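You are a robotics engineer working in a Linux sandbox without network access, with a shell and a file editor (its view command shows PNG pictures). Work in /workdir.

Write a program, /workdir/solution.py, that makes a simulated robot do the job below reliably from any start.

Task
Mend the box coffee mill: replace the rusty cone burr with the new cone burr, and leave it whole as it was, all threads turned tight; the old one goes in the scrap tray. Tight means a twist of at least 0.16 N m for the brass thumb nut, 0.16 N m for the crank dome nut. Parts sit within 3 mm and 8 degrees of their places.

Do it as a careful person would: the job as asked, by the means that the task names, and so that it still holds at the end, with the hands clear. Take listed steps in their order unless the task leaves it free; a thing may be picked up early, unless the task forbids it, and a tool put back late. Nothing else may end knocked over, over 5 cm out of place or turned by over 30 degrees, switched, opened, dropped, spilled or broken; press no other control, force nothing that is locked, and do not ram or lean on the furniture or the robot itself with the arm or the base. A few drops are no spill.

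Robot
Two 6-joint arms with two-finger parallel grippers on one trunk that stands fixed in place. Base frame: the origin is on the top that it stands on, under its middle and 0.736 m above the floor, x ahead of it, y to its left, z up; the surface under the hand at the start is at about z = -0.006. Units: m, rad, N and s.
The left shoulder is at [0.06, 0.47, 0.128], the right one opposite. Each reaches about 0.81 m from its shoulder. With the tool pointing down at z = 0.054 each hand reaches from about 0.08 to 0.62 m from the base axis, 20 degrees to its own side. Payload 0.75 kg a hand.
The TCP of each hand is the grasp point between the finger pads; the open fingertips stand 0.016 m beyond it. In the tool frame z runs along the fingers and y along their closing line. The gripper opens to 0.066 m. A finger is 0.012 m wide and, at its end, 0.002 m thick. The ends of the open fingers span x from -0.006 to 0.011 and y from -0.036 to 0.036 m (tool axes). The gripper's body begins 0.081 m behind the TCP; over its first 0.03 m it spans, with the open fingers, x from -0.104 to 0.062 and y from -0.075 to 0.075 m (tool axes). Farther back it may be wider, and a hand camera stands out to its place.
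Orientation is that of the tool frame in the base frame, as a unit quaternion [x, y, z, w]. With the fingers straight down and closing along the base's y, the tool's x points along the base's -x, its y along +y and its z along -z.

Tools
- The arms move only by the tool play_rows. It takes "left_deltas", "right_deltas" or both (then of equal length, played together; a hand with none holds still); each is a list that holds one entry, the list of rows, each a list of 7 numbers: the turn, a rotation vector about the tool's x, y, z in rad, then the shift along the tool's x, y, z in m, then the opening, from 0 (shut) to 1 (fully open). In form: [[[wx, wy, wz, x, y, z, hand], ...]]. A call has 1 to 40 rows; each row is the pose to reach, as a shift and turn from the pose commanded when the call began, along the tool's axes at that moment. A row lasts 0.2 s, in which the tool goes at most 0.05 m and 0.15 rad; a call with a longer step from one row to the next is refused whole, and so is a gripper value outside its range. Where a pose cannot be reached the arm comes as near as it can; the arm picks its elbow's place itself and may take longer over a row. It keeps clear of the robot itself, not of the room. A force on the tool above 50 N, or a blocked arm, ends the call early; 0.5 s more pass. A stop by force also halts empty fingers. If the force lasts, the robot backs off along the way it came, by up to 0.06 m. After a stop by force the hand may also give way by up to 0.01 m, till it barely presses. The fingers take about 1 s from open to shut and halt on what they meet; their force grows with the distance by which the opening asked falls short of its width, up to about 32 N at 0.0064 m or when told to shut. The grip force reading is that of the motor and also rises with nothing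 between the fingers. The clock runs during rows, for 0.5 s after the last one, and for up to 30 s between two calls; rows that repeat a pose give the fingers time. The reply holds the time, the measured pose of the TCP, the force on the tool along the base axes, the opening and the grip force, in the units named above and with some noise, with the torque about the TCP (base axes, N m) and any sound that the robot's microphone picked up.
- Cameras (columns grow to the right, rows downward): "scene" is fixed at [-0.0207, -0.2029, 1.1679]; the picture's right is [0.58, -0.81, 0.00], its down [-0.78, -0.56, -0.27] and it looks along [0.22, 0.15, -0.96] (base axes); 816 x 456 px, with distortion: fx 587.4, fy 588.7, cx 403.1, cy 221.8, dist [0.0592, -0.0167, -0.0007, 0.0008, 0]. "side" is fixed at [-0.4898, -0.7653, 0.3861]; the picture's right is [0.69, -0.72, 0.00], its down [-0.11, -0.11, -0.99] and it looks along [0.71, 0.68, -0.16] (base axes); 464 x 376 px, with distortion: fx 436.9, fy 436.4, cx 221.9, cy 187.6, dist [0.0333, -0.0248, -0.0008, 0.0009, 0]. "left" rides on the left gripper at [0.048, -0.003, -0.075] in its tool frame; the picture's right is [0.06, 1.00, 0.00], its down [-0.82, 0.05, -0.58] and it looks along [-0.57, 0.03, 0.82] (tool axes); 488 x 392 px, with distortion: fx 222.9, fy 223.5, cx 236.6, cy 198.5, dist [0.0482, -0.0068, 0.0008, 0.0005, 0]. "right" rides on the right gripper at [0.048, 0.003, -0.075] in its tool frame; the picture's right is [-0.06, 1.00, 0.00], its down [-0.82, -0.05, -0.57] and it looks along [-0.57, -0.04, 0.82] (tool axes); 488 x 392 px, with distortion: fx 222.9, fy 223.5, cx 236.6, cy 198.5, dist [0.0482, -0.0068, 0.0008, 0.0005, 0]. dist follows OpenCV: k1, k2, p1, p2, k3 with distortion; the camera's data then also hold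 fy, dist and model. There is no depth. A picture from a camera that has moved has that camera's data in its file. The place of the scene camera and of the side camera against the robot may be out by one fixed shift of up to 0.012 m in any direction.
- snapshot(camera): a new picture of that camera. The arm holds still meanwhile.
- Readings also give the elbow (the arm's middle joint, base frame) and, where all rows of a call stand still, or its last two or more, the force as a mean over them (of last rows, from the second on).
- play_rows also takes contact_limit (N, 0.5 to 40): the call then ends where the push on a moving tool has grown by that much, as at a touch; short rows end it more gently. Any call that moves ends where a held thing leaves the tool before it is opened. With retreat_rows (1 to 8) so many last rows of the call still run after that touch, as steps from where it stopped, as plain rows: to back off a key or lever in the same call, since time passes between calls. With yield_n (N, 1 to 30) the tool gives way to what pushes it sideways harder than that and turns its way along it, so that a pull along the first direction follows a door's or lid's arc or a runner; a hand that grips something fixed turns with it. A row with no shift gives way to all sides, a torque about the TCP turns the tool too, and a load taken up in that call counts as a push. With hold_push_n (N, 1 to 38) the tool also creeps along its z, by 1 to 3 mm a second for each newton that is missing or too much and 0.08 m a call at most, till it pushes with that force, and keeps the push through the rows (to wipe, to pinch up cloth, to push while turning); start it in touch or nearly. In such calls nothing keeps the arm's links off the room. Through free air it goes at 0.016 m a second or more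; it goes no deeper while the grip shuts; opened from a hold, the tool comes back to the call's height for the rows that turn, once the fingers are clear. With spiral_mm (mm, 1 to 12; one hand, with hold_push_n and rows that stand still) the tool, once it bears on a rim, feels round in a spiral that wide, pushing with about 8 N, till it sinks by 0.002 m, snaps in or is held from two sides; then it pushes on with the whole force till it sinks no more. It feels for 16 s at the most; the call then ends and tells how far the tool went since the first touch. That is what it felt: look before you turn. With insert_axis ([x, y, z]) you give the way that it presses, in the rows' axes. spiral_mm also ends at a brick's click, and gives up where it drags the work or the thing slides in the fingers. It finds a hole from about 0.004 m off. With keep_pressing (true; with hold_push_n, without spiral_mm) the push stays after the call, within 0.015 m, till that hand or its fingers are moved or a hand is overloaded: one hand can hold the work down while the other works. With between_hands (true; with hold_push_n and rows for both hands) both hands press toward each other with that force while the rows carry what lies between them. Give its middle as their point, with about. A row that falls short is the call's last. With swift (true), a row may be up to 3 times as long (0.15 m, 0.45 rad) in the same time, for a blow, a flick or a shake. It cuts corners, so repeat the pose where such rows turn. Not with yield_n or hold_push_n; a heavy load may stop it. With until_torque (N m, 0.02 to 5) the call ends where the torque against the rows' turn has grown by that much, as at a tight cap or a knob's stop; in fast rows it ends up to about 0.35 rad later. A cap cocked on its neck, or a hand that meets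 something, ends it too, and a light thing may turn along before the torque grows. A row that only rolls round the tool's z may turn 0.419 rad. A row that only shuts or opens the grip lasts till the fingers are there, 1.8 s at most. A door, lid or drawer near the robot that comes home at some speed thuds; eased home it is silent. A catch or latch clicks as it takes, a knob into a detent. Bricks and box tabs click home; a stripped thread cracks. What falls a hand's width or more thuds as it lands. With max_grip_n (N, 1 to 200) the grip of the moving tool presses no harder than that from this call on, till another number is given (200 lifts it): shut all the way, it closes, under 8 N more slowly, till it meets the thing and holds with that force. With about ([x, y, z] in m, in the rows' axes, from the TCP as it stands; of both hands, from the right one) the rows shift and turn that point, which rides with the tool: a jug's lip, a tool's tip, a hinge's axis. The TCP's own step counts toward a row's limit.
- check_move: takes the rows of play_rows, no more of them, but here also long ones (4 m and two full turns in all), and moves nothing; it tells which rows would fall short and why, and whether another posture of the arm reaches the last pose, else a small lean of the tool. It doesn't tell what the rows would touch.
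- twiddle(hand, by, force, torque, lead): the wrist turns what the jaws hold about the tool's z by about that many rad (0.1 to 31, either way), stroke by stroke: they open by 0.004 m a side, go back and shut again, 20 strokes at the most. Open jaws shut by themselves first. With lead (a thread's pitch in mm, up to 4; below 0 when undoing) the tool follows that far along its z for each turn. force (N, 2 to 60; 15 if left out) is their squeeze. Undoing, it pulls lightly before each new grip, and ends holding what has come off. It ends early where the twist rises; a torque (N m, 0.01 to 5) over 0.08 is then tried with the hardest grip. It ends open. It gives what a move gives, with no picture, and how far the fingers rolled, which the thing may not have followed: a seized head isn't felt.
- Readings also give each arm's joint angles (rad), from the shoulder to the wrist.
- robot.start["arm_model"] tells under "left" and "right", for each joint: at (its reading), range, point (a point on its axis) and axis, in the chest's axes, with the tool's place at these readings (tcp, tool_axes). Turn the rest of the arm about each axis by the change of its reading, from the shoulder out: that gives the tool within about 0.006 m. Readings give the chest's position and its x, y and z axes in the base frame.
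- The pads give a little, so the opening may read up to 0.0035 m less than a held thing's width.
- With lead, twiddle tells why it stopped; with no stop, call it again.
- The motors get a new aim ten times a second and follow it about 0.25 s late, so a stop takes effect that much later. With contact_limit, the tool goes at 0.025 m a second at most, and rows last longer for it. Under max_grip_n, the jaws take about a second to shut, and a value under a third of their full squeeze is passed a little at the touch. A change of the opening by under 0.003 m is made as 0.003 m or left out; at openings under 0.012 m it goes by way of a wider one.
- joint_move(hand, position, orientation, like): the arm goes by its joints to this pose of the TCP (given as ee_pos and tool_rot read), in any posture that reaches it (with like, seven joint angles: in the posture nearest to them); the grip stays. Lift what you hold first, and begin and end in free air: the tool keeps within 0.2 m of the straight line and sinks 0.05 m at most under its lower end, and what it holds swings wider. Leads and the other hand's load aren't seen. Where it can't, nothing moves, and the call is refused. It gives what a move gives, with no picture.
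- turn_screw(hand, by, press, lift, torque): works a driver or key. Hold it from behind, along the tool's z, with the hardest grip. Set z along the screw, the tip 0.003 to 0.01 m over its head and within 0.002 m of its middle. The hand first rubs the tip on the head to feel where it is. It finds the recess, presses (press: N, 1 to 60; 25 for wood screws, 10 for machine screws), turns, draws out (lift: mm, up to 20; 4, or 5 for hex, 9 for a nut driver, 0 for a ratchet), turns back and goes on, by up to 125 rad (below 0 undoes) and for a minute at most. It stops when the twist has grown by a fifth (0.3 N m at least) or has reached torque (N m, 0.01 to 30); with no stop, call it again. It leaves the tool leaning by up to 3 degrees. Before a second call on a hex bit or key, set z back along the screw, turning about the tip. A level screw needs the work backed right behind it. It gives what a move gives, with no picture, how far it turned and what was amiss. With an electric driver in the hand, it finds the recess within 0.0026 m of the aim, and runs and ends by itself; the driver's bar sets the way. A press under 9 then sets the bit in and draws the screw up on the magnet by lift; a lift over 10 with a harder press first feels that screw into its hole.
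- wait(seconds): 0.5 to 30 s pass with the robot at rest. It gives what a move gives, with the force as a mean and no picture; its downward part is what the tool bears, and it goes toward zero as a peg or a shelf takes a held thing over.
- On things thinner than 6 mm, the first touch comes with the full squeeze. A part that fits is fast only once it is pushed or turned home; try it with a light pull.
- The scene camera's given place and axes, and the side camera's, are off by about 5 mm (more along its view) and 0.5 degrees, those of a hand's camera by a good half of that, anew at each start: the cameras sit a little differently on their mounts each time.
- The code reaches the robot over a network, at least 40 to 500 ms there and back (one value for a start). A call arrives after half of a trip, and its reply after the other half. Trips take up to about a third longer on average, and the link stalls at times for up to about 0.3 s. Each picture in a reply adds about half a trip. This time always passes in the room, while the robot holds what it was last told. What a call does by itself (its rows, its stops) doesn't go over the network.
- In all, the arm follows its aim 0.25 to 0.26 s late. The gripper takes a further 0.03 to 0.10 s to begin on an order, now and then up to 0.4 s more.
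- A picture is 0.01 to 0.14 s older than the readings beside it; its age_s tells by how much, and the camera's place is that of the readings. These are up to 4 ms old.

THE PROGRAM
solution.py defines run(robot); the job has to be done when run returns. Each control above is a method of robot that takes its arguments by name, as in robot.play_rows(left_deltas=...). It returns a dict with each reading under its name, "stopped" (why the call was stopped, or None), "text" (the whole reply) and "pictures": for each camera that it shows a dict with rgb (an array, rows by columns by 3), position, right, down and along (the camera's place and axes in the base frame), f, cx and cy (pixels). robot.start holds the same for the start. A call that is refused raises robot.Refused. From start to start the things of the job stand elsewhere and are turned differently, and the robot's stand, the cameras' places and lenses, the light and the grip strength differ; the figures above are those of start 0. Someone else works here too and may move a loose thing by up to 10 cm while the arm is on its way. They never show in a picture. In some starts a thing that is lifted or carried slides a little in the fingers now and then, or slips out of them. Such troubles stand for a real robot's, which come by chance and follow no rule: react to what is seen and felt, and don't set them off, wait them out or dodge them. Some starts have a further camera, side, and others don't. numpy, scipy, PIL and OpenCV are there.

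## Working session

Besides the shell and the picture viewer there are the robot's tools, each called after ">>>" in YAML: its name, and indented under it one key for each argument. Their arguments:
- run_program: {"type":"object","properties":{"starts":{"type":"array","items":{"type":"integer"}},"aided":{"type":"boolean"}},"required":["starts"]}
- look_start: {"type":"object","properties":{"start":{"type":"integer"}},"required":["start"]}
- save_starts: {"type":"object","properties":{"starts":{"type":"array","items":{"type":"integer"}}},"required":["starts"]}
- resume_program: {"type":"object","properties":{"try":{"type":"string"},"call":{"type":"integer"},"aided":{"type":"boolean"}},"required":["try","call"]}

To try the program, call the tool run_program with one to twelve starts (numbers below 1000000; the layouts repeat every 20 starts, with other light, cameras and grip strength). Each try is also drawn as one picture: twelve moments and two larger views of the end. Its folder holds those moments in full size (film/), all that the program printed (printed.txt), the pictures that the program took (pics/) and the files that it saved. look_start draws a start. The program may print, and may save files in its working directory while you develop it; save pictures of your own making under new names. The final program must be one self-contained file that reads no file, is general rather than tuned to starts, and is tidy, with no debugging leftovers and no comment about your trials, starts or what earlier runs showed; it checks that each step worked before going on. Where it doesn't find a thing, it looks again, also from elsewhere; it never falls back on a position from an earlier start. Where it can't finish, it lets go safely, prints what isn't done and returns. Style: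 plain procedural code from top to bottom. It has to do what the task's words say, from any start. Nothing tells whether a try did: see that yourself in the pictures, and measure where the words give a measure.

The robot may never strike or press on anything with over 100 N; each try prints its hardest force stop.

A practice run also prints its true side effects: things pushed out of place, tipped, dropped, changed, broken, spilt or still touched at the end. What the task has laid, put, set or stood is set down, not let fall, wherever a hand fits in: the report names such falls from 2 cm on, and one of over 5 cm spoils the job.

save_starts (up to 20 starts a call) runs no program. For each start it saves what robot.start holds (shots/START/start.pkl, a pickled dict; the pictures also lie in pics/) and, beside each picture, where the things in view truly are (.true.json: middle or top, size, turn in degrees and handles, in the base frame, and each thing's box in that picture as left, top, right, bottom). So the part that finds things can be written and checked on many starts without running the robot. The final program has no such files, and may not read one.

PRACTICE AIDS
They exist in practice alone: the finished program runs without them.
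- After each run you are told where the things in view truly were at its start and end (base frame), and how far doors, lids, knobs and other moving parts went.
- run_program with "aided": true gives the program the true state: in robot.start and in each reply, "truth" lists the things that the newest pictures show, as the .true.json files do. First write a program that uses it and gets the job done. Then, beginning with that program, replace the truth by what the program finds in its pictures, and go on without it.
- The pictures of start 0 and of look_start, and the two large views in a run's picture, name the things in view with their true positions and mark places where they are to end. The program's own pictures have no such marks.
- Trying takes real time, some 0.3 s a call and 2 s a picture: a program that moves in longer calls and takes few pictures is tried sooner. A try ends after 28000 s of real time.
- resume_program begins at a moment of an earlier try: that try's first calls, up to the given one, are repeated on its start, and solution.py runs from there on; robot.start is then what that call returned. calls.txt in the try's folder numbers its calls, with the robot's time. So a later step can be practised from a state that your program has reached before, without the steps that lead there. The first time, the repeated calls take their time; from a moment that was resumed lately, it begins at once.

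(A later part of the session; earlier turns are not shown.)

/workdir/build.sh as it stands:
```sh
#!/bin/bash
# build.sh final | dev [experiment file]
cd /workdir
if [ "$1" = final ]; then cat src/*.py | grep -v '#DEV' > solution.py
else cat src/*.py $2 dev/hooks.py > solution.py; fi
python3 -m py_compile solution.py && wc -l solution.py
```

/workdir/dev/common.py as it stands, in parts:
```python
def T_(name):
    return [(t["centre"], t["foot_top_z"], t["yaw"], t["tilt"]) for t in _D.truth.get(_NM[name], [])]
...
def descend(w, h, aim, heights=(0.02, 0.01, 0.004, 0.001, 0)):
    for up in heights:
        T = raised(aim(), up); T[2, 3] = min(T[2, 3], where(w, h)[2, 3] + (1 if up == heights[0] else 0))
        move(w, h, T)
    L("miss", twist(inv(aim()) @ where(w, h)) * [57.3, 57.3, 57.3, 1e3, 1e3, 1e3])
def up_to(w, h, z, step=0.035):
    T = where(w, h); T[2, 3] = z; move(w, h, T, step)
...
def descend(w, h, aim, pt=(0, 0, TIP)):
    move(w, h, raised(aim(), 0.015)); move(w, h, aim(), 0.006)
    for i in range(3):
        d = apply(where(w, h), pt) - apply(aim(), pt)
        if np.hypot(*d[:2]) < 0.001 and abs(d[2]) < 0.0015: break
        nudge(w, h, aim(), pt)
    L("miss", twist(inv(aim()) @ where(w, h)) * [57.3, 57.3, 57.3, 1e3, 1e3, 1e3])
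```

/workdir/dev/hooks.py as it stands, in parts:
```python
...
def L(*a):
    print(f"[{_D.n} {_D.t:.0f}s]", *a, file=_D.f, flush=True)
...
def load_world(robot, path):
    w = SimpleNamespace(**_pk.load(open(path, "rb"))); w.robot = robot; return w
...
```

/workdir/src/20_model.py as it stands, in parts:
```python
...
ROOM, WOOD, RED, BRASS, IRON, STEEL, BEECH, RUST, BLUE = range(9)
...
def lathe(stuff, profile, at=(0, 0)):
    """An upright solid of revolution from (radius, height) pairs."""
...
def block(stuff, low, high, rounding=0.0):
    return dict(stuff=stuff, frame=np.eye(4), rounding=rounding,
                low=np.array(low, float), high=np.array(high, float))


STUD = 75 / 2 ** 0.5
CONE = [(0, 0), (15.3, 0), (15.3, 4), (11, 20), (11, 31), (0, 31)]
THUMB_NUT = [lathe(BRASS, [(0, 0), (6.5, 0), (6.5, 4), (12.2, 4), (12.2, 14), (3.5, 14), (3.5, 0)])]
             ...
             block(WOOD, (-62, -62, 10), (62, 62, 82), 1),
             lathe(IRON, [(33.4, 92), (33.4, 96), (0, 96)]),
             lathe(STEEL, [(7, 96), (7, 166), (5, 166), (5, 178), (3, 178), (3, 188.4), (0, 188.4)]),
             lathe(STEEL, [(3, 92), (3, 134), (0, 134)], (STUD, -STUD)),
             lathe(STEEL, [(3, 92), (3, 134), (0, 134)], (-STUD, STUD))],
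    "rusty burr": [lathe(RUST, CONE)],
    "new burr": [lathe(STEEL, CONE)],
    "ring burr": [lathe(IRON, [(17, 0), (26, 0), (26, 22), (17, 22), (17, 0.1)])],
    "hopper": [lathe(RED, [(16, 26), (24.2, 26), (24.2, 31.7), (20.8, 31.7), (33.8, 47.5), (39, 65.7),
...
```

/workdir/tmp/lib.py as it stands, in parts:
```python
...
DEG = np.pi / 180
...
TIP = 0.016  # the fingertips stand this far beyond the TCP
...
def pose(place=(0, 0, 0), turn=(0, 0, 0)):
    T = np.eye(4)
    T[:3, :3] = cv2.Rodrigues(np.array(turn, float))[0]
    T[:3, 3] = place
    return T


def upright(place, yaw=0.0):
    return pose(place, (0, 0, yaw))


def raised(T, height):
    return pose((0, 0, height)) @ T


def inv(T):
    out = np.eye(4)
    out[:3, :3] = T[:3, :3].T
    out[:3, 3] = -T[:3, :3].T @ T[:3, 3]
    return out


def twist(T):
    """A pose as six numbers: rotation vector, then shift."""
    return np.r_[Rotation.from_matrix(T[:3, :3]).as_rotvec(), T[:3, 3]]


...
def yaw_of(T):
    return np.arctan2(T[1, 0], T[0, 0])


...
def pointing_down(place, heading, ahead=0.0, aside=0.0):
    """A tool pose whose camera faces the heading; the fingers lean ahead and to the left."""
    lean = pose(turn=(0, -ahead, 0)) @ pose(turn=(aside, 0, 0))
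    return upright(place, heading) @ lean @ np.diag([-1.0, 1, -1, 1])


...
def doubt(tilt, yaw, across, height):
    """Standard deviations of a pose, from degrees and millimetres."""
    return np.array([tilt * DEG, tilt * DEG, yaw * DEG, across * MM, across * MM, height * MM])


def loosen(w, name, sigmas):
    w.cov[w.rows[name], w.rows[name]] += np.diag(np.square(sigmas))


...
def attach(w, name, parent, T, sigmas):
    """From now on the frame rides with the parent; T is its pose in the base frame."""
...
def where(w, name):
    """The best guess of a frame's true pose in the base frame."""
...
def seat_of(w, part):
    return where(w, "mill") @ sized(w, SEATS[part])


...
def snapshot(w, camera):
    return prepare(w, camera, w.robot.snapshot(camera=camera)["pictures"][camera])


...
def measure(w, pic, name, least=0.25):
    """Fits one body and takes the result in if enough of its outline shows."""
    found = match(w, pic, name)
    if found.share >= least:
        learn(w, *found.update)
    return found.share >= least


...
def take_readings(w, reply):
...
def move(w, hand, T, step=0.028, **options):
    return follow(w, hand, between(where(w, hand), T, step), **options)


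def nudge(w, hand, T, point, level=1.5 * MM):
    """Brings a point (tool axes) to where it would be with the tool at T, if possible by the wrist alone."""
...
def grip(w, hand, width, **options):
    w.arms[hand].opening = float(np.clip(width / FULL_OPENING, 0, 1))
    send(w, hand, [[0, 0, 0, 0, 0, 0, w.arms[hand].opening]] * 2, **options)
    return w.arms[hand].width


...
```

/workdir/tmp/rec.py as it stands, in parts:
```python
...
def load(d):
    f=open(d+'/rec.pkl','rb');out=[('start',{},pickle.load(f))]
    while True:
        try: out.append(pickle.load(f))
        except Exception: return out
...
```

```bash
cd /workdir; cat src/50_move.py dev/hooks.py dev/common.py
```

```text
# ---------------------------------------------------------------- moving

JOINT_SLACK = np.array([0.06, 0.06, 0.08, 0.15, 0.2, 0.15]) * DEG


def take_readings(w, reply):
    for hand, arm in w.arms.items():
        T = pose(reply[hand + "_ee_pos"], Rotation.from_quat(reply[hand + "_tool_rot"]).as_rotvec())
        q = inverse(arm, T, np.array(reply[hand + "_joint angles"])[arm.used])[0]
        kept = np.exp(-np.abs(q - arm.q).max() / 0.3)
        rows = w.rows[hand + " slack"]
        w.errors[hand + " slack"] *= kept
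        w.cov[rows, :] *= kept
        w.cov[:, rows] *= kept
        loosen(w, hand + " slack", JOINT_SLACK * np.sqrt(1 - kept ** 2))
        arm.q, arm.width = q, reply[hand + "_gripper_width"]
        arm.force = np.array(reply.get(hand + "_mean force", reply[hand + "_ft_force"]))
    return reply


def reach_to(arm, T):
    return np.hypot(*(T[:2, 3] - arm.points[0, :2]))


def commanded(arm, q, strain):
    """The pose to command for the joints to rest at q; strain (-1 to 1) is how hard each presses on its friction."""
    band = np.array([2.5, 26 * reach_to(arm, forward(arm, q)[0]), 6.5, 3, 3.5, 2.5]) * 1e-3
    return forward(arm, q + band * (strain - (0, 1, 1.4, 0, 0, 0)))[0]


def send(w, hand, rows, **options):
    reply = take_readings(w, w.robot.play_rows(**{hand + "_deltas": [np.array(rows).tolist()]}, **options))
    if reply["stopped"]:
        w.arms[hand].strain = np.array([0, 1.0, 1, 0, 0, 0])
    return reply


def play(w, hand, joints, **options):
    """Takes the arm through true joint angles, allowing for its errors and friction."""
    arm = w.arms[hand]
    before, rows = true_joints(w, hand), []
    error, back = before - arm.q, inv(commanded(arm, arm.q, arm.strain))
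    arm.strain = np.zeros(6)
    for q in joints:
        arm.strain, before = np.clip(arm.strain + (q - before) / 0.004, -1, 1), q
        rows.append([*twist(back @ commanded(arm, q - error, arm.strain)), arm.opening])
    return send(w, hand, rows, **options)


def between(a, b, step=0.028, turn=0.1):
    """Poses along the straight way from a to b, without a."""
    spin, shift = twist(inv(a) @ b)[:3], b[:3, 3] - a[:3, 3]
    count = int(max(np.linalg.norm(shift) / step, np.linalg.norm(spin) / turn)) + 1
    return [pose(shift * i / count) @ a @ pose(turn=spin * i / count) for i in range(1, count + 1)]


def follow(w, hand, poses, **options):
    joints = [true_joints(w, hand)]
    for T in poses:
        joints.append(inverse(w.arms[hand], T, joints[-1])[0])
    for i in range(1, len(joints), 26):
        reply = play(w, hand, joints[i:i + 26], **options)
        if reply["stopped"]:
            break
    return reply


def move(w, hand, T, step=0.028, **options):
    return follow(w, hand, between(where(w, hand), T, step), **options)


def nudge(w, hand, T, point, level=1.5 * MM):
    """Brings a point (tool axes) to where it would be with the tool at T, if possible by the wrist alone."""
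    q = true_joints(w, hand)
    now, slopes, _ = forward(w.arms[hand], q)
    carry = adjoint(pose(-apply(now, point)) @ now)
    slopes, miss = carry @ slopes, carry @ twist(inv(now) @ T)
    joints, aims = ([3, 4, 5], [2, 3, 4]) if abs(miss[5]) < level else ([1, 3, 4, 5], [2, 3, 4, 5])
    step = np.zeros(6)
    step[joints] = np.linalg.solve(slopes[np.ix_(aims, joints)], miss[aims])
    if np.hypot(*(miss - slopes @ step)[:2]) > 1.2 * DEG or np.abs(step).max() > 0.05:
        return move(w, hand, T)
    return play(w, hand, [q + step])


def grip(w, hand, width, **options):
    w.arms[hand].opening = float(np.clip(width / FULL_OPENING, 0, 1))
    send(w, hand, [[0, 0, 0, 0, 0, 0, w.arms[hand].opening]] * 2, **options)
    return w.arms[hand].width


def roll(w, hand, angle, step=0.4, **options):
    """Turns the wrist alone; a positive angle is clockwise seen from above."""
    count = int(abs(angle) / step) + 1
    return send(w, hand, [[0, 0, angle * i / count, 0, 0, 0, w.arms[hand].opening] for i in range(1, count + 1)], **options)



# ======================= DEV HOOKS
import os as _os, pickle as _pk, time as _tm, traceback as _tb
np.set_printoptions(suppress=True, linewidth=200, precision=1)
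_D = SimpleNamespace(f=None, n=0, t=0, truth={}, w=None, pic=None, rec=None)
def L(*a):
    print(f"[{_D.n} {_D.t:.0f}s]", *a, file=_D.f, flush=True)
_NM = {"mill": "box coffee mill", "rusty burr": "rusty cone burr", "new burr": "new cone burr", "ring burr": "ring burr", "hopper": "bean hopper", "near thumb nut": "brass thumb nut", "far thumb nut": "brass thumb nut", "crank": "mill crank", "dome nut": "crank dome nut"}
_CE = {"mill": (0, 0, 94.2), "rusty burr": (0, 0, 15.5), "new burr": (0, 0, 15.5), "ring burr": (0, 0, 11), "hopper": (0, 0, 33.2), "near thumb nut": (0, 0, 7), "far thumb nut": (0, 0, 7), "crank": (45.5, 0, 19.5), "dome nut": (0, 0, 9.25)}
def fmt(T):
    return f"{T[:3,3]*1000} yaw {yaw_of(T)/DEG:.1f} lean {T[:2,2]/DEG}" + (" FLIP" if T[2,2] < 0 else "")
def tru(w, name):
    c = _D.truth.get(_NM.get(name))
    if not c or name not in w.parent: return ""
    p = apply(where(w, name), np.array(_CE[name]) * MM * w.scale)
    t = min(c, key=lambda t: np.linalg.norm(t["centre"] - p))
    return f"| est-true {(p - t['centre'])*1000} tyaw {t['yaw']} ttilt {t['tilt']}"
class _Rob:
    def __init__(s, r):
        s.r = r; s.start = r.start; s.Refused = r.Refused; s.note(r.start)
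    def note(s, rep):
        new = {}
        for t in rep.get("truth") or []: new.setdefault(t["name"], []).append(t)
        if new: _D.truth = new
        _D.t = rep.get("time_s", _D.t)
    def __getattr__(s, k):
        def call(**a):
            try: rep = getattr(s.r, k)(**a)
            except s.r.Refused as e:
                L("REFUSED", k, e); raise
            _D.n += 1; s.note(rep)
            _pk.dump((k, a, {x: (y if x != "pictures" else {c: {**p, "rgb": cv2.imencode(".png", p["rgb"], [cv2.IMWRITE_PNG_COMPRESSION, 1])[1]} for c, p in y.items()}) for x, y in rep.items()}), _D.rec); _D.rec.flush()
            if k != "snapshot":
                h = a.get("hand") or ("right" if "right_deltas" in a else "left")
                ex = {x: y for x, y in rep.items() if y and not x.startswith(("left_", "right_", "chest", "stops so far", "time_s", "text", "truth", "pictures")) and "joints allow" not in x}
                rows = a.get(h + "_deltas", [[]])[0]
                L("  .", k, h[0], len(rows), np.array(rows[-1][:6]) * [57.3, 57.3, 57.3, 1e3, 1e3, 1e3] if rows else "", {x: y for x, y in a.items() if "deltas" not in x and x != "hand"} or "", "p", np.array(rep.get(h + "_ee_pos", [0])) * 1000, "F", rep.get(h + "_ft_force"), "Tz", rep.get(h + "_ft_torque", [0])[-1], "w", rep.get(h + "_gripper_width"), "q6", rep.get(h + "_joint angles", [0])[-1], "!" + str(ex)[:150] if ex else "")
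            return rep
        return call
def _flush():
    pic = _D.pic
    if pic is None: return
    im = cv2.resize((255 * (pic["rgb"][..., ::-1] / 255.) ** .7).astype(np.uint8), None, fx=2, fy=2, interpolation=cv2.INTER_CUBIC)
    for P, hit in pic.get("marks", [])[-4:]:
        for p, h in zip(project(pic, P), hit):
            cv2.circle(im, (int(p[0] * 2 + 1), int(p[1] * 2 + 1)), 1, (0, 255, 0) if h > .25 else (255, 0, 255), -1)
    cv2.imwrite(f"ov/{pic['n']:04d}_{pic['camera'][0]}.jpg", im, [cv2.IMWRITE_JPEG_QUALITY, 88]); _D.pic = None
_snapshot = snapshot
def snapshot(w, camera):
    _flush(); _D.w = w; pic = _snapshot(w, camera); pic["n"] = _D.n; _D.pic = pic
    _pk.dump({k: v for k, v in vars(w).items() if k != "robot" and "pic" not in k}, open(f"st/{_D.n:04d}.pkl", "wb"))
    return pic
_match = match
def match(w, pic, name, *a, **k):
    f = _match(w, pic, name, *a, **k); _D.last = f; return f
_measure = measure
def measure(w, pic, name, *a, **k):
    ok = _measure(w, pic, name, *a, **k); f = _D.last; st = f.update[2]
    L("see", pic["camera"][0], name, "OK" if ok else "NO", f"{f.share:.2f} chi {np.sqrt(st@np.linalg.solve(f.update[1], st)):.1f}", st * [57.3, 57.3, 57.3, 1e3, 1e3, 1e3], fmt(where(w, name)), f"s {w.scale:.3f}" if name == "mill" else "", tru(w, name))
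    return ok
def _wrap(name):
    fn = globals().get(name)
    if fn is None: return
    def g(w, *a, **k):
        L(">>", name, *[x for x in a if isinstance(x, (str, float, int))]); r = fn(w, *a, **k)
        L("<<", name, r if isinstance(r, (str, float, int, bool, np.bool_)) else ""); return r
    globals()[name] = g
for _n in "calibrate_camera take unscrew stand fetch fit_on screw_on scrap survey recover".split(): _wrap(_n)
def load_world(robot, path):
    w = SimpleNamespace(**_pk.load(open(path, "rb"))); w.robot = robot; return w
_run = run
def run(robot):
    _os.makedirs("ov", exist_ok=True); _os.makedirs("st", exist_ok=True); cv2.setNumThreads(1)
    _D.f = open("log.txt", "w"); _D.rec = open("rec.pkl", "wb"); _pk.dump(robot.start, _D.rec); t = _tm.time(); c = _tm.process_time()
    try: _run(_Rob(robot))
    except Exception:
        L(_tb.format_exc()); print("CRASH", _tb.format_exc()[-300:])
    _flush(); L("real", _tm.time() - t, "cpu", _tm.process_time() - c)
def T_(name):
    return [(t["centre"], t["foot_top_z"], t["yaw"], t["tilt"]) for t in _D.truth.get(_NM[name], [])]
def view(w, h, point, heading, ahead, dist, name="mill"):
    T = pointing_down(point, heading, ahead) @ pose((0, 0, -dist))
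    if not inverse(w.arms[h], T, true_joints(w, h))[1]: L("view out of reach"); return
    move(w, h, T); pic = snapshot(w, h); measure(w, pic, name); return pic
def descend(w, h, aim, heights=(0.02, 0.01, 0.004, 0.001, 0)):
    for up in heights:
        T = raised(aim(), up); T[2, 3] = min(T[2, 3], where(w, h)[2, 3] + (1 if up == heights[0] else 0))
        move(w, h, T)
    L("miss", twist(inv(aim()) @ where(w, h)) * [57.3, 57.3, 57.3, 1e3, 1e3, 1e3])
def up_to(w, h, z, step=0.035):
    T = where(w, h); T[2, 3] = z; move(w, h, T, step)
def park(w, h, part, xy, width, turn=0):
    up_to(w, h, 0.26)
    held = inv(where(w, part)) @ where(w, h)
    goal = upright((*xy, where(w, "table")[2, 3]), yaw_of(where(w, part)) + turn) @ held
    T = goal.copy(); T[2, 3] = 0.26; move(w, h, T); snapshot(w, h); L("carried", T_(part))
    descend(w, h, lambda: goal)
    grip(w, h, width); attach(w, part, "table", upright(where(w, part)[:3, 3] * (1, 1, 0) + where(w, "table")[:3, 3], yaw_of(where(w, part))), doubt(0, 3, 3, 0))
    move(w, h, raised(where(w, h), 0.05)); measure(w, snapshot(w, h), part); L("parked", T_(part)); up_to(w, h, 0.26)
def strokes(w, h, angle, count, width):
    n = int(abs(angle) / 0.41) + 1; op = width / FULL_OPENING
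    turns = [angle * i / n for i in range(n + 1)]
    rows = [[0, 0, a, 0, 0, 0, 0] for a in turns] + [[0, 0, a, 0, 0, 0, op] for a in turns[::-1]]
    w.arms[h].opening = op
    return take_readings(w, w.robot.play_rows(**{h + "_deltas": [rows * count]}))
def descend(w, h, aim, pt=(0, 0, TIP)):
    move(w, h, raised(aim(), 0.015)); move(w, h, aim(), 0.006)
    for i in range(3):
        d = apply(where(w, h), pt) - apply(aim(), pt)
        if np.hypot(*d[:2]) < 0.001 and abs(d[2]) < 0.0015: break
        nudge(w, h, aim(), pt)
    L("miss", twist(inv(aim()) @ where(w, h)) * [57.3, 57.3, 57.3, 1e3, 1e3, 1e3])
```

```bash
cd /workdir; for f in e1 e4 e5 e6; do echo "=== $f"; if [ $f = e1 ]; then cat dev/$f.py; else diff dev/common.py dev/$f.py | grep '^>' | cut -c3-; fi; done; cat tmp/lg.sh tmp/crop.py tmp/rec.py
```

```text
=== e1
def begin(robot):
    w = make_world(robot)
    T = {t['name']: t for t in robot.start['truth']}; m = T['box coffee mill']
    attach(w, "mill", "table", upright([*m['centre'][:2], -0.004], (m['yaw'] + 90) * DEG), doubt(0, 3, 10, 0))
    for p in SEATS:
        if p != "new burr": mark_seated(w, p)
    for h, sg in (("right", -1), ("left", 1)):
        move(w, h, pointing_down((0.2, sg * 0.28, 0.31), -sg * 0.8)); calibrate_camera(w, h)
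        L(twist(w.local[h + " camera"] @ inv(w.arms[h].mount)) * 1000)
    measure(w, snapshot(w, "scene"), "mill")
    c = where(w, "mill")[:3, 3]
    for h, sg in (("right", -1), ("left", 1)):
        for y in (-0.5, -1.25, -2.0):
            move(w, h, pointing_down(c + (-0.04 * np.cos(y), -0.04 * np.sin(y) * sg, 0.26), y * sg)); measure(w, snapshot(w, h), "mill")
        L(w.errors[h + " joints"] / DEG)
        if h == "right": move(w, h, pointing_down((0.2, sg * 0.28, 0.28), -sg * 0.8))
    return w
def aim(w, h, part, grasp, n=2):
    for i in range(n):
        settle(w, h, grasp()); measure(w, snapshot(w, h), "mill")
        L("miss", twist(inv(grasp()) @ where(w, h)) * [57.3, 57.3, 57.3, 1e3, 1e3, 1e3])
def run(robot):
    w = begin(robot); h = "left"
    g = lambda up=0: pointing_down(where(w, "dome nut")[:3, 3] + (0, 0, 0.0055 * w.scale + TIP + up), -1.25)
    w.arms[h].opening = 0.6
    aim(w, h, "dome nut", lambda: g(0.025), 1); aim(w, h, "dome nut", g)
    grip(w, h, 0); measure(w, snapshot(w, h), "mill")
    for i in range(5):
        r = take_readings(w, robot.twiddle(hand=h, by=-6.28, force=32, lead=-2.0))
        loosen(w, "mill", doubt(0, 3, 2, 0)); pic = snapshot(w, h); measure(w, pic, "mill"); L(tru(w, "dome nut"))
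        if w.arms[h].width < 0.027: break
=== e4
def run(robot):
    w = load_world(robot, "/workdir/runs/007_start4/st/0066.pkl"); h = "left"; take_readings(w, robot.start); w.arms[h].opening = 0.55
    grip(w, h, 0); attach(w, "dome nut", h, raised(where(w, "dome nut"), 0.006), doubt(2, 0, 1, 1))
    move(w, h, raised(where(w, h), 0.04), 0.004); snapshot(w, h); L(T_("dome nut"), T_("mill"))
    c = where(w, "mill")[:3, 3]
    view(w, "right", c + (0, 0, 0.2), 1.3, 0.9, 0.075)
    park(w, h, "dome nut", (0.38, 0.25), 0.04, 1.0)
    view(w, "right", c + (0, 0, 0.18), 1.3, 0.9, 0.05); view(w, "right", c + (0, 0, 0.19), 1.3, 0.2, 0.04); view(w, "right", c + (0, -0.05, 0.2), 1.3, 0.9, 0.1)
    m = where(w, "mill"); yaw = yaw_of(m)
    attach(w, "crank", "mill", seat_of(w, "crank") @ pose((0, 0, 0.001), (0, 7 * DEG, 0)), doubt(2, 5, 1, 1))
    g = lambda: where(w, "crank") @ pointing_down((0.03, 0, TIP - 0.002), np.pi)
    w.arms[h].opening = 0.4
    T = g(); T[2, 3] = 0.26; move(w, h, T); pic = snapshot(w, h); measure(w, pic, "mill"); measure(w, pic, "crank")
    descend(w, h, g); grip(w, h, 0); attach(w, "crank", h, where(w, "crank"), doubt(3, 2, 1, 1)); measure(w, snapshot(w, h), "crank"); L(T_("crank"))
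    move(w, h, raised(where(w, h), 0.05), 0.004); measure(w, snapshot(w, h), "crank"); L(T_("crank"), T_("mill"))
    view(w, "right", c + (0, 0, 0.2), 1.3, 1.0, 0.075)
    park(w, h, "crank", (0.25, 0.19), 0.03)
    view(w, "right", c + (0, 0, 0.18), 1.3, 1.0, 0.05); view(w, "right", c + (0, 0, 0.19), 0.8, 0.6, 0.04); view(w, "right", c + (0, 0, 0.19), 1.3, 0.0, 0.03); view(w, "right", c + (0, -0.05, 0.2), 1.3, 0.9, 0.1)
=== e5
def run(robot):
    w = load_world(robot, "/workdir/runs/008_start4/st/0056.pkl"); h = "left"; take_readings(w, robot.start)
    c = where(w, "mill")[:3, 3]
    move(w, "right", pointing_down((0.25, -0.28, 0.28), 0.8))
    for part, xy in (("near thumb nut", (0.36, 0.33)), ("far thumb nut", (0.44, 0.31))):
        head = yaw_of(where(w, "mill")) - 45 * DEG - 0.8
        g = lambda up=0: pointing_down(where(w, part)[:3, 3] + (0, 0, 0.005 * w.scale + TIP + up), head) @ pose((-0.001, 0, 0))
        w.arms[h].opening = 0.5
        T = g(); T[2, 3] = 0.26; move(w, h, T); measure(w, snapshot(w, h), "mill"); move(w, h, g(0.03)); measure(w, snapshot(w, h), "mill")
        descend(w, h, g)
        for i in range(9):
            strokes(w, h, -1.6, 3, 0.033)
            loosen(w, "mill", doubt(0, 1, 1, 0)); measure(w, snapshot(w, h), "mill"); L(T_(part))
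            up = min(i + 1, 8) * 0.00076
            L("miss", twist(inv(g(up)) @ where(w, h)) * [57.3, 57.3, 57.3, 1e3, 1e3, 1e3]); move(w, h, g(up))
        roll(w, h, -0.8); grip(w, h, 0); attach(w, part, h, raised(where(w, part), 0.006), doubt(2, 0, 1, 1)); measure(w, snapshot(w, h), part)
        move(w, h, raised(where(w, h), 0.03), 0.004, max_grip_n=5); measure(w, snapshot(w, h), part); L(T_(part), T_("mill"))
        move(w, h, raised(where(w, h), 0.02), max_grip_n=200)
        park(w, h, part, xy, 0.04)
=== e6
def run(robot):
    w = load_world(robot, "/workdir/runs/009_start4/st/0108.pkl"); h = "left"
    for a in w.arms.values(): a.strain = np.zeros(6)
    take_readings(w, robot.start)
    c = where(w, "mill")[:3, 3]; rad = np.arctan2(c[1] - .47, c[0] - .06); s = w.scale
    away = pointing_down((0.25, -0.2, 0.26), 1.2, 0.5)
    for part, op, g, xy, top in (("hopper", 0.02, lambda: where(w, "hopper") @ pointing_down((-0.0337 * s, 0, 0.0525 * s), -np.pi / 2, 0, 16 * DEG) @ pose((-0.003, 0, -TIP)), (0.45, 0.45), 0.275),
                            ("ring burr", 0.066, lambda: pointing_down(where(w, "ring burr")[:3, 3] + (0, 0, 0.011), rad, 20 * DEG) @ pose((-0.003, 0, -TIP)), (0.30, 0.50), 0.24),
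                            ("rusty burr", 0.04, lambda: pointing_down(where(w, "rusty burr")[:3, 3] + (0, 0, 0.024), rad, 20 * DEG) @ pose((-0.003, 0, -TIP)), (0.33, 0.18), 0.25)):
        w.arms[h].opening = op / FULL_OPENING
        T = g(); T[2, 3] = 0.25; move(w, h, T); loosen(w, "mill", doubt(0, 1, 1, 0)); measure(w, snapshot(w, h), "mill"); move(w, h, raised(g(), 0.035)); measure(w, snapshot(w, h), "mill")
        descend(w, h, g); grip(w, h, 0); attach(w, part, h, where(w, part), doubt(3, 2, 1.5, 1)); measure(w, snapshot(w, h), part); L(T_(part), w.arms[h].width)
        for up in (0.005, 0.01, 0.018, 0.028, 0.04, 0.06, 0.085, 0.11):
            move(w, h, raised(seat_of(w, part), up) @ inv(w.local[part]), 0.005)
            loosen(w, part, doubt(1.5, 1, 1, 0.7)); loosen(w, "mill", doubt(0, 1, 1, 0)); pic = snapshot(w, h); measure(w, pic, "mill"); measure(w, pic, part); L(T_("mill"), w.arms[h].width)
            if T_("mill")[0][0][2] > 0.098: return
        view(w, "right", c + (0, 0, 0.185), 1.1, 1.0, 0.085); move(w, "right", away)
        held = inv(where(w, part)) @ where(w, h); turn = np.arctan2(xy[1] - .47, xy[0] - .06) - rad
        goal = upright((*xy, where(w, "table")[2, 3]), yaw_of(where(w, part)) + turn) @ held
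        T = goal.copy(); T[2, 3] = top; move(w, h, T); loosen(w, part, doubt(1, 1, 1, 1)); measure(w, snapshot(w, h), part); L("carried", T_(part))
        descend(w, h, lambda: goal)
        grip(w, h, op); attach(w, part, "table", upright(where(w, part)[:3, 3] * (1, 1, 0) + where(w, "table")[:3, 3], yaw_of(where(w, part))), doubt(0, 3, 3, 0))
        move(w, h, where(w, h) @ pose((0, 0, -0.04))); measure(w, snapshot(w, h), part); L("parked", T_(part)); up_to(w, h, 0.26)
        view(w, "right", c + (0, 0, 0.125), 1.1, 0.8, 0.07); view(w, "right", c + (0, 0, 0.125), 1.3, 0.35, 0.09); move(w, "right", away)
#!/bin/bash
# lg.sh dir pattern-to-drop width : compact log
grep -v "  \. [^!]*$" $1/log.txt | grep -v "${2:-@@@}" | sed 's/  */ /g; s/\[ /[/g; s/ \]/]/g; s/ | est-true / d/; s/ tyaw / ty/; s/ ttilt / tt/' | cut -c1-${3:-170}
import sys,cv2,numpy as np; sys.path.insert(0,'/workdir/tmp'); import rec
# crop.py cols size  dir:n:x,y,w[:o] ...
cols,S=int(sys.argv[1]),int(sys.argv[2]); ims=[]; R={}
for a in sys.argv[3:]:
    p=a.split(':'); d='/workdir/runs/'+p[0]; n=int(p[1]); x,y,w=map(int,p[2].split(','))
    if len(p)>3:
        import glob; im=cv2.imread(glob.glob(f'{d}/ov/{n:04d}_*')[0])[2*y:2*(y+w),2*x:2*(x+w)]
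    else:
        if d not in R: R[d]=rec.load(d)
        im=(255*(rec.pic(R[d],n)[1]['rgb'][y:y+w,x:x+w,::-1]/255.)**.7).astype(np.uint8)
    im=cv2.resize(im,(S,S),interpolation=cv2.INTER_CUBIC); cv2.putText(im,str(n),(4,14),0,0.5,(0,255,255),1); ims.append(im)
while len(ims)%cols: ims.append(ims[0]*0)
cv2.imwrite('/workdir/tmp/m.jpg',np.vstack([np.hstack(ims[i:i+cols]) for i in range(0,len(ims),cols)]))
import pickle,cv2
def load(d):
    f=open(d+'/rec.pkl','rb');out=[('start',{},pickle.load(f))]
    while True:
        try: out.append(pickle.load(f))
        except Exception: return out
def pic(rec,n):
    (c,p),=rec[n][2]['pictures'].items(); return c,dict(p,rgb=cv2.imdecode(p['rgb'],1))
```

View /workdir/start0/pics/000_scene.png

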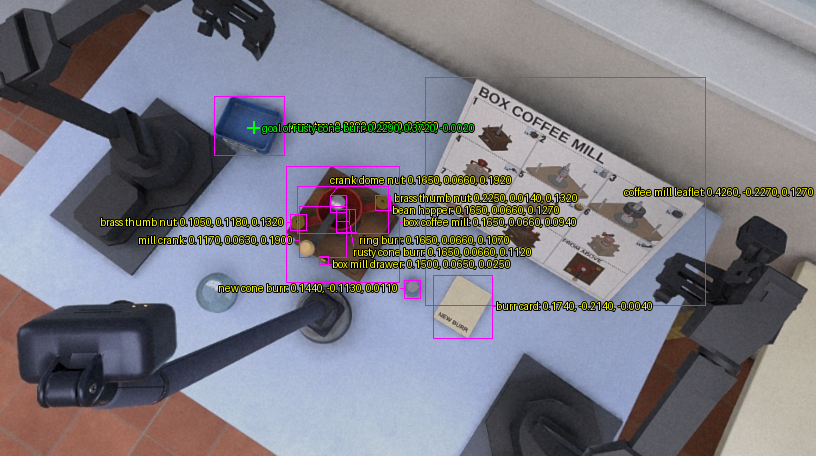

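```bash
cd /workdir; cat shots/0/pics/000_scene.true.json | python3 -c "
import json,sys
d=json.load(sys.stdin)
for t in (d if isinstance(d,list) else d.get('things',d)): print(t)" | cut -c1-330; ls runs/013_start4 runs/013_start4/ov | tr '\n' ' '; tail -2 runs/013_start4/calls.txt | cut -c1-200; cat tmp/mm.py
```

```text
{'name': 'new cone burr', 'centre': [0.144, -0.113, 0.011], 'size': [0.033, 0.033, 0.033], 'yaw': 177.0, 'tilt': 0, 'foot_top_z': [-0.006, 0.027], 'box': [404, 280, 420, 298]}
{'name': 'ring burr', 'centre': [0.165, 0.066, 0.107], 'size': [0.055, 0.055, 0.023], 'yaw': -86.0, 'tilt': 0, 'foot_top_z': [0.096, 0.119], 'box': [336, 209, 355, 232]}
{'name': 'bean hopper', 'centre': [0.165, 0.066, 0.127], 'size': [0.179, 0.082, 0.069], 'yaw': -41.0, 'tilt': 0, 'foot_top_z': [0.092, 0.161], 'box': [297, 186, 388, 233]}
{'name': 'mill crank', 'centre': [0.117, 0.063, 0.19], 'size': [0.119, 0.025, 0.041], 'yaw': -176.0, 'tilt': 0, 'foot_top_z': [0.17, 0.211], 'box': [299, 206, 346, 257]}
{'name': 'brass thumb nut', 'centre': [0.105, 0.118, 0.132], 'size': [0.026, 0.025, 0.015], 'yaw': 177.0, 'tilt': 0, 'foot_top_z': [0.125, 0.14], 'box': [290, 214, 306, 230]}
{'name': 'brass thumb nut', 'centre': [0.225, 0.014, 0.132], 'size': [0.026, 0.025, 0.015], 'yaw': 116.0, 'tilt': 0, 'foot_top_z': [0.125, 0.14], 'box': [375, 195, 390, 210]}
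{'name': 'crank dome nut', 'centre': [0.165, 0.066, 0.192], 'size': [0.026, 0.025, 0.02], 'yaw': -86.0, 'tilt': 0, 'foot_top_z': [0.182, 0.202], 'box': [330, 195, 346, 212]}
{'name': 'rusty cone burr', 'centre': [0.165, 0.066, 0.112], 'size': [0.033, 0.033, 0.033], 'yaw': -86.0, 'tilt': 0, 'foot_top_z': [0.096, 0.128], 'box': [336, 209, 349, 221]}
{'name': 'scrap', 'top': [0.229, 0.372, -0.002], 'size': [0.112, 0.089], 'yaw': -74.0}
{'name': 'scrap tray', 'centre': [0.229, 0.372, 0.008], 'size': [0.119, 0.095, 0.029], 'yaw': -74.0, 'tilt': 0, 'foot_top_z': [-0.006, 0.023], 'box': [214, 96, 284, 155]}
{'name': 'coffee mill leaflet', 'centre': [0.426, -0.227, 0.127], 'size': [0.421, 0.193, 0.266], 'yaw': -87.0, 'tilt': 0, 'foot_top_z': [-0.006, 0.26], 'box': [425, 77, 705, 305]}
{'name': 'box coffee mill', 'centre': [0.165, 0.066, 0.094], 'size': [0.159, 0.159, 0.199], 'yaw': -86.0, 'tilt': 0, 'foot_top_z': [-0.006, 0.193], 'box': [286, 166, 399, 282]}
{'name': 'box mill drawer', 'centre': [0.15, 0.065, 0.025], 'handles': [[0.084, 0.06, 0.031]], 'moves': 'slides', 'axis': [-1.0, -0.07, 0.0], 'now': 0.0, 'shut_open': [0.0, 0.079], 'box': [319, 256, 328, 264]}
{'name': 'burr card', 'centre': [0.174, -0.214, -0.004], 'size': [0.08, 0.1, 0.004], 'yaw': -86.0, 'tilt': 0, 'foot_top_z': [-0.006, -0.002], 'box': [433, 275, 492, 338]}
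runs/013_start4: calls.txt film film.png log.txt ov pics printed.txt rec.pkl solution.py st  runs/013_start4/ov: 0002_l.jpg 0004_l.jpg 0009_l.jpg 0011_l.jpg 0013_l.jpg 0015_l.jpg 0017_l.jpg 0019_l.jpg 0021_l.jpg 0023_l.jpg 0025_l.jpg 0027_r.jpg 0030_l.jpg 0038_l.jpg 0041_r.jpg 0043_r.jpg 0046_l.jpg 0048_l.jpg 0052_l.jpg 0054_l.jpg 0056_l.jpg 0058_l.jpg 0060_l.jpg 0062_l.jpg 0064_l.jpg 0066_l.jpg 0068_l.jpg 0070_r.jpg 0073_l.jpg 0079_l.jpg 0082_r.jpg 0084_r.jpg 0087_l.jpg 0089_l.jpg 0093_l.jpg 0095_l.jpg 0097_l.jpg 0099_l.jpg 0101_l.jpg 0103_l.jpg 0105_l.jpg 0107_l.jpg 0109_l.jpg 0111_r.jpg 0114_l.jpg 0122_l.jpg 0125_r.jpg 0127_r.jpg 448 754.3 s snapshot
449 756.9 s play_rows
import sys,cv2,numpy as np,os
out,cols,sc=sys.argv[1],int(sys.argv[2]),float(sys.argv[3])
ims=[]
for f in sys.argv[4:]:
    im=cv2.imread(f); im=cv2.resize(im,(int(488*sc),int(392*sc)),interpolation=cv2.INTER_CUBIC if sc>1 else cv2.INTER_AREA)
    cv2.putText(im,os.path.basename(f)[:-4],(4,14),0,0.45,(0,255,255),1); ims.append(im)
while len(ims)%cols: ims.append(ims[0]*0)
cv2.imwrite(out,np.vstack([np.hstack(ims[i:i+cols]) for i in range(0,len(ims),cols)]))
```

```bash
cd /workdir; python3 - <<'E'
import re
s=open('src/20_model.py').read()
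s=s.replace("CONE = [(0, 0), (15.3, 0), (15.3, 4), (11, 20), (11, 31), (0, 31)]","CONE = [(0, 0), (15.4, 0), (15.4, 7), (11, 19.5), (11, 30.7), (0, 30.7)]")
s=s.replace("""             lathe(IRON, [(33.4, 92), (33.4, 96), (0, 96)]),
             lathe(STEEL, [(7, 96), (7, 166), (5, 166), (5, 178), (3, 178), (3, 188.4), (0, 188.4)]),
             lathe(STEEL, [(3, 92), (3, 134), (0, 134)], (STUD, -STUD)),
             lathe(STEEL, [(3, 92), (3, 134), (0, 134)], (-STUD, STUD))],""","""             lathe(IRON, [(33.2, 92), (33.2, 96), (0, 96)]),
             block(STEEL, (-6, -6, 96), (6, 6, 165)),
             block(STEEL, (-4, -4, 165), (4, 4, 176)),
             lathe(STEEL, [(2.9, 176), (2.9, 188.2), (0, 188.2)]),
             lathe(STEEL, [(2.9, 92), (2.9, 133.7), (0, 133.7)], (STUD, -STUD)),
             lathe(STEEL, [(2.9, 92), (2.9, 133.7), (0, 133.7)], (-STUD, STUD))],""")
s=s.replace('[lathe(IRON, [(17, 0), (26, 0), (26, 22), (17, 22), (17, 0.1)])]','[lathe(STEEL, [(17, 0), (26.1, 0), (26.1, 22), (12, 22), (17, 0.1)])]')
open('src/20_model.py','w').write(s)
E
python3 tmp/crop.py 3 392 013_start4:125:48,0,392 013_start4:111:48,0,392 013_start4:70:48,0,392 013_start4:109:48,0,392 013_start4:68:48,0,392 013_start4:21:48,0,392
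```

```text
(no output)
```

View /workdir/tmp/m.jpg

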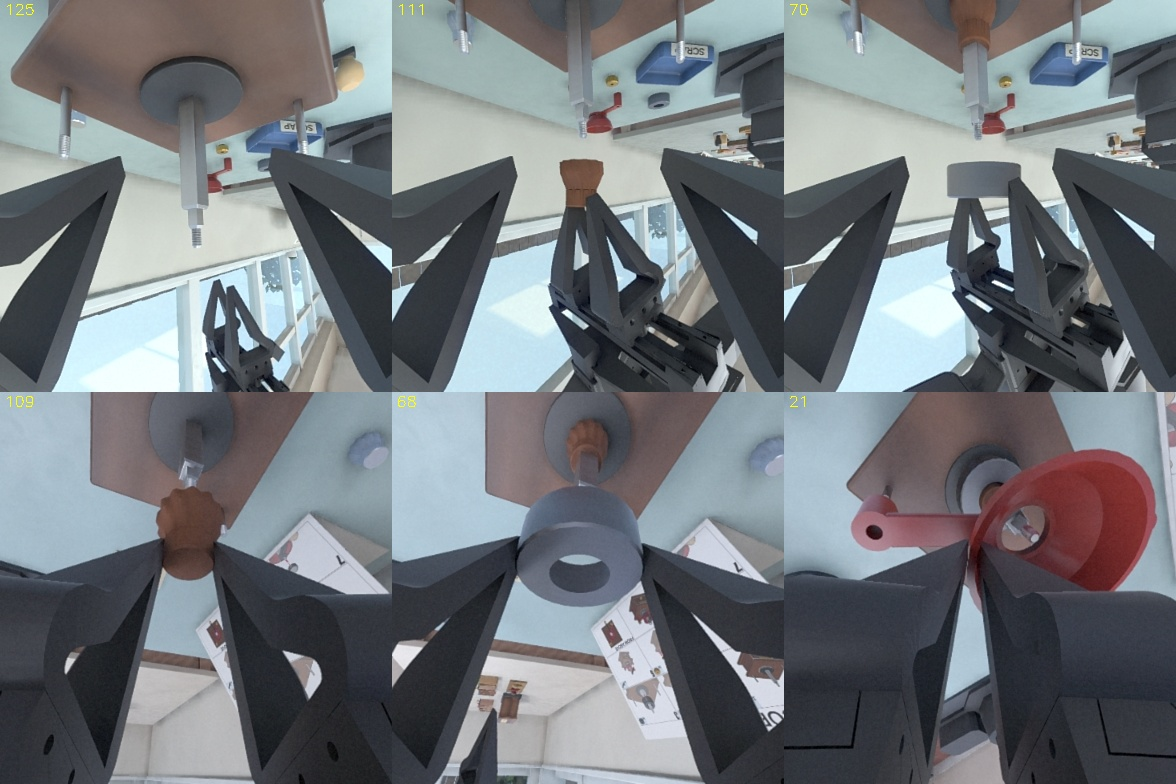

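```bash
cd /workdir; python3 - <<'E'
import pickle,json,glob
for k in range(20):
    d=json.load(open(f'shots/{k}/pics/000_scene.true.json')); d=d if isinstance(d,list) else d['things']
    T={t['name']:t for t in d}
    if 'new cone burr' in T: print(k, (T['new cone burr']['yaw']-T['box coffee mill']['yaw']+45)%90-45,end='; ')
E
cat >> dev/common.py <<'E'
def look_both(w, h, part):
    loosen(w, part, doubt(1, 0.5, 0.5, 0.5)); loosen(w, "mill", doubt(0, 0.5, 0.7, 0)); pic = snapshot(w, h); measure(w, pic, "mill"); measure(w, pic, part)
    L("rel", twist(inv(seat_of(w, part)) @ where(w, part)) * [57.3, 57.3, 57.3, 1e3, 1e3, 1e3], T_(part), T_("mill"))
def over(w, h, part, up, yaw=None):
    s = seat_of(w, part)
    return upright(s[:3, 3] + (0, 0, up), yaw_of(where(w, part)) if yaw is None else yaw) @ inv(w.local[part])
def align(w, h, part, up, yaw=lambda: None, tol=0.0006):
    for i in range(6):
        look_both(w, h, part)
        d = where(w, part)[:3, 3] - seat_of(w, part)[:3, 3]
        if np.hypot(*d[:2]) < tol: break
        nudge(w, h, over(w, h, part, min(up, d[2]), yaw()), w.local[part][:3, 3])
E
cat dev/common.py - > dev/e7.py <<'E'
def run(robot):
    w = load_world(robot, "/workdir/runs/013_start4/st/0127.pkl"); h = "left"
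    take_readings(w, robot.start); part = "new burr"
    c = where(w, "mill")[:3, 3]; s = w.scale
    attach(w, part, "table", upright((0.472, 0.077, where(w, "table")[2, 3]), 8 * DEG), doubt(0, 0, 3, 0))
    rad = np.arctan2(0.077 - .47, 0.472 - .06)
    g = lambda: pointing_down(where(w, part)[:3, 3] + (0, 0, 0.021), rad, 10 * DEG) @ pose((-0.002, 0, -TIP))
    w.arms[h].opening = 0.7
    up_to(w, h, 0.24); move(w, h, pointing_down((0.40, 0.15, 0.24), rad, 10 * DEG))
    move(w, h, raised(g(), 0.09)); measure(w, snapshot(w, h), part); move(w, h, raised(g(), 0.03)); measure(w, snapshot(w, h), part)
    descend(w, h, g); grip(w, h, 0); attach(w, part, h, where(w, part), doubt(2, 0, 1.5, 1)); measure(w, snapshot(w, h), part); L(T_(part), w.arms[h].width)
    move(w, h, raised(where(w, h), 0.05)); move(w, h, pointing_down((0.40, 0.15, 0.25), rad, 10 * DEG))
    yaw = -30 * DEG
    move(w, h, over(w, h, part, 0.125, yaw)); look_both(w, h, part)
    move(w, h, over(w, h, part, 0.1, yaw), 0.006); align(w, h, part, 0.1)
    for up in (0.085, 0.075, 0.065, 0.055):
        move(w, h, over(w, h, part, up, yaw), 0.004); look_both(w, h, part)
    for k in range(9):
        yaw -= 10 * DEG
        d = where(w, part)[:3, 3] - seat_of(w, part)[:3, 3]
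        if d[2] < 0.06: break
        move(w, h, over(w, h, part, 0.055, yaw)); look_both(w, h, part)
E
./build.sh dev dev/e7.py
```

```text
0 -7.0; 1 21.0; 2 -6.0; 3 25.0; 4 -1.0; 5 -30.0; 6 32.0; 7 -15.0; 8 16.0; 9 32.0; 10 42.0; 11 37.0; 12 -39.0; 13 4.0; 14 21.0; 15 -14.0; 16 29.0; 17 -14.0; 18 27.0; 19 -39.0; 869 solution.py
```

>>> resume_program:
  try: "runs/013_start4"
  call: 449
  aided: true

```text
start 4: the program ran to its end; ended at 806 s after 46 calls; force stops 2, the hardest at 50 N; side effects: cm burr is still touched; picture: runs/014_start4/film.png
truly, at the start (base frame, m): new cone burr middle [0.472, 0.077, 0.009], turned 8.0 degrees; ring burr middle [0.272, 0.018, 0.103], turned -81.0 degrees; bean hopper middle [0.272, 0.018, 0.122], turned -36.0 degrees; mill crank middle [0.226, 0.011, 0.184], turned -171.0 degrees; brass thumb nut middle [0.21, 0.064, 0.127], turned 110.0 degrees; brass thumb nut middle [0.335, -0.028, 0.127], turned -135.0 degrees; crank dome nut middle [0.272, 0.018, 0.186], turned -81.0 degrees; rusty cone burr middle [0.272, 0.018, 0.108], turned -81.0 degrees; scrap top [0.24, 0.332, -0.004], turned -42.0 degrees; box coffee mill middle [0.272, 0.018, 0.09], turned -81.0 degrees; scrap tray middle [0.24, 0.332, 0.006], turned -42.0 degrees; box mill drawer middle [0.257, 0.016, 0.022], slid to 0.0 (shut 0.0, open 0.077); burr card middle [0.305, -0.26, -0.005], turned -81.0 degrees; water flask middle [0.014, 0.12, 0.031], turned -90.0 degrees
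truly, at the end (base frame, m): new cone burr middle [0.267, 0.02, 0.18], turned -110.0 degrees; ring burr middle [0.291, 0.498, 0.004], turned -8.0 degrees; bean hopper middle [0.443, 0.451, 0.026], turned 26.0 degrees; mill crank middle [0.204, 0.178, 0.013], turned -171.0 degrees; brass thumb nut middle [0.356, 0.331, 0.0], turned -16.0 degrees; brass thumb nut middle [0.437, 0.311, 0.0], turned 174.0 degrees; crank dome nut middle [0.377, 0.251, 0.002], turned -153.0 degrees; scrap top [0.24, 0.332, -0.004], turned -42.0 degrees; box coffee mill middle [0.267, 0.02, 0.09], turned -82.0 degrees; box mill drawer middle [0.252, 0.018, 0.022], slid to 0.0 (shut 0.0, open 0.077); burr card middle [0.305, -0.26, -0.005], turned -81.0 degrees; water flask middle [0.014, 0.12, 0.031], turned -90.0 degrees; scrap tray middle [0.24, 0.332, 0.006], turned -42.0 degrees; coffee mill leaflet middle [0.594, -0.202, 0.119], turned -85.0 degrees
truly, parts that move: box mill drawer slides from 0 (shut) to 77 (open) mm: 0 at the start, 0 to 0 on the way, 0 at the end
```

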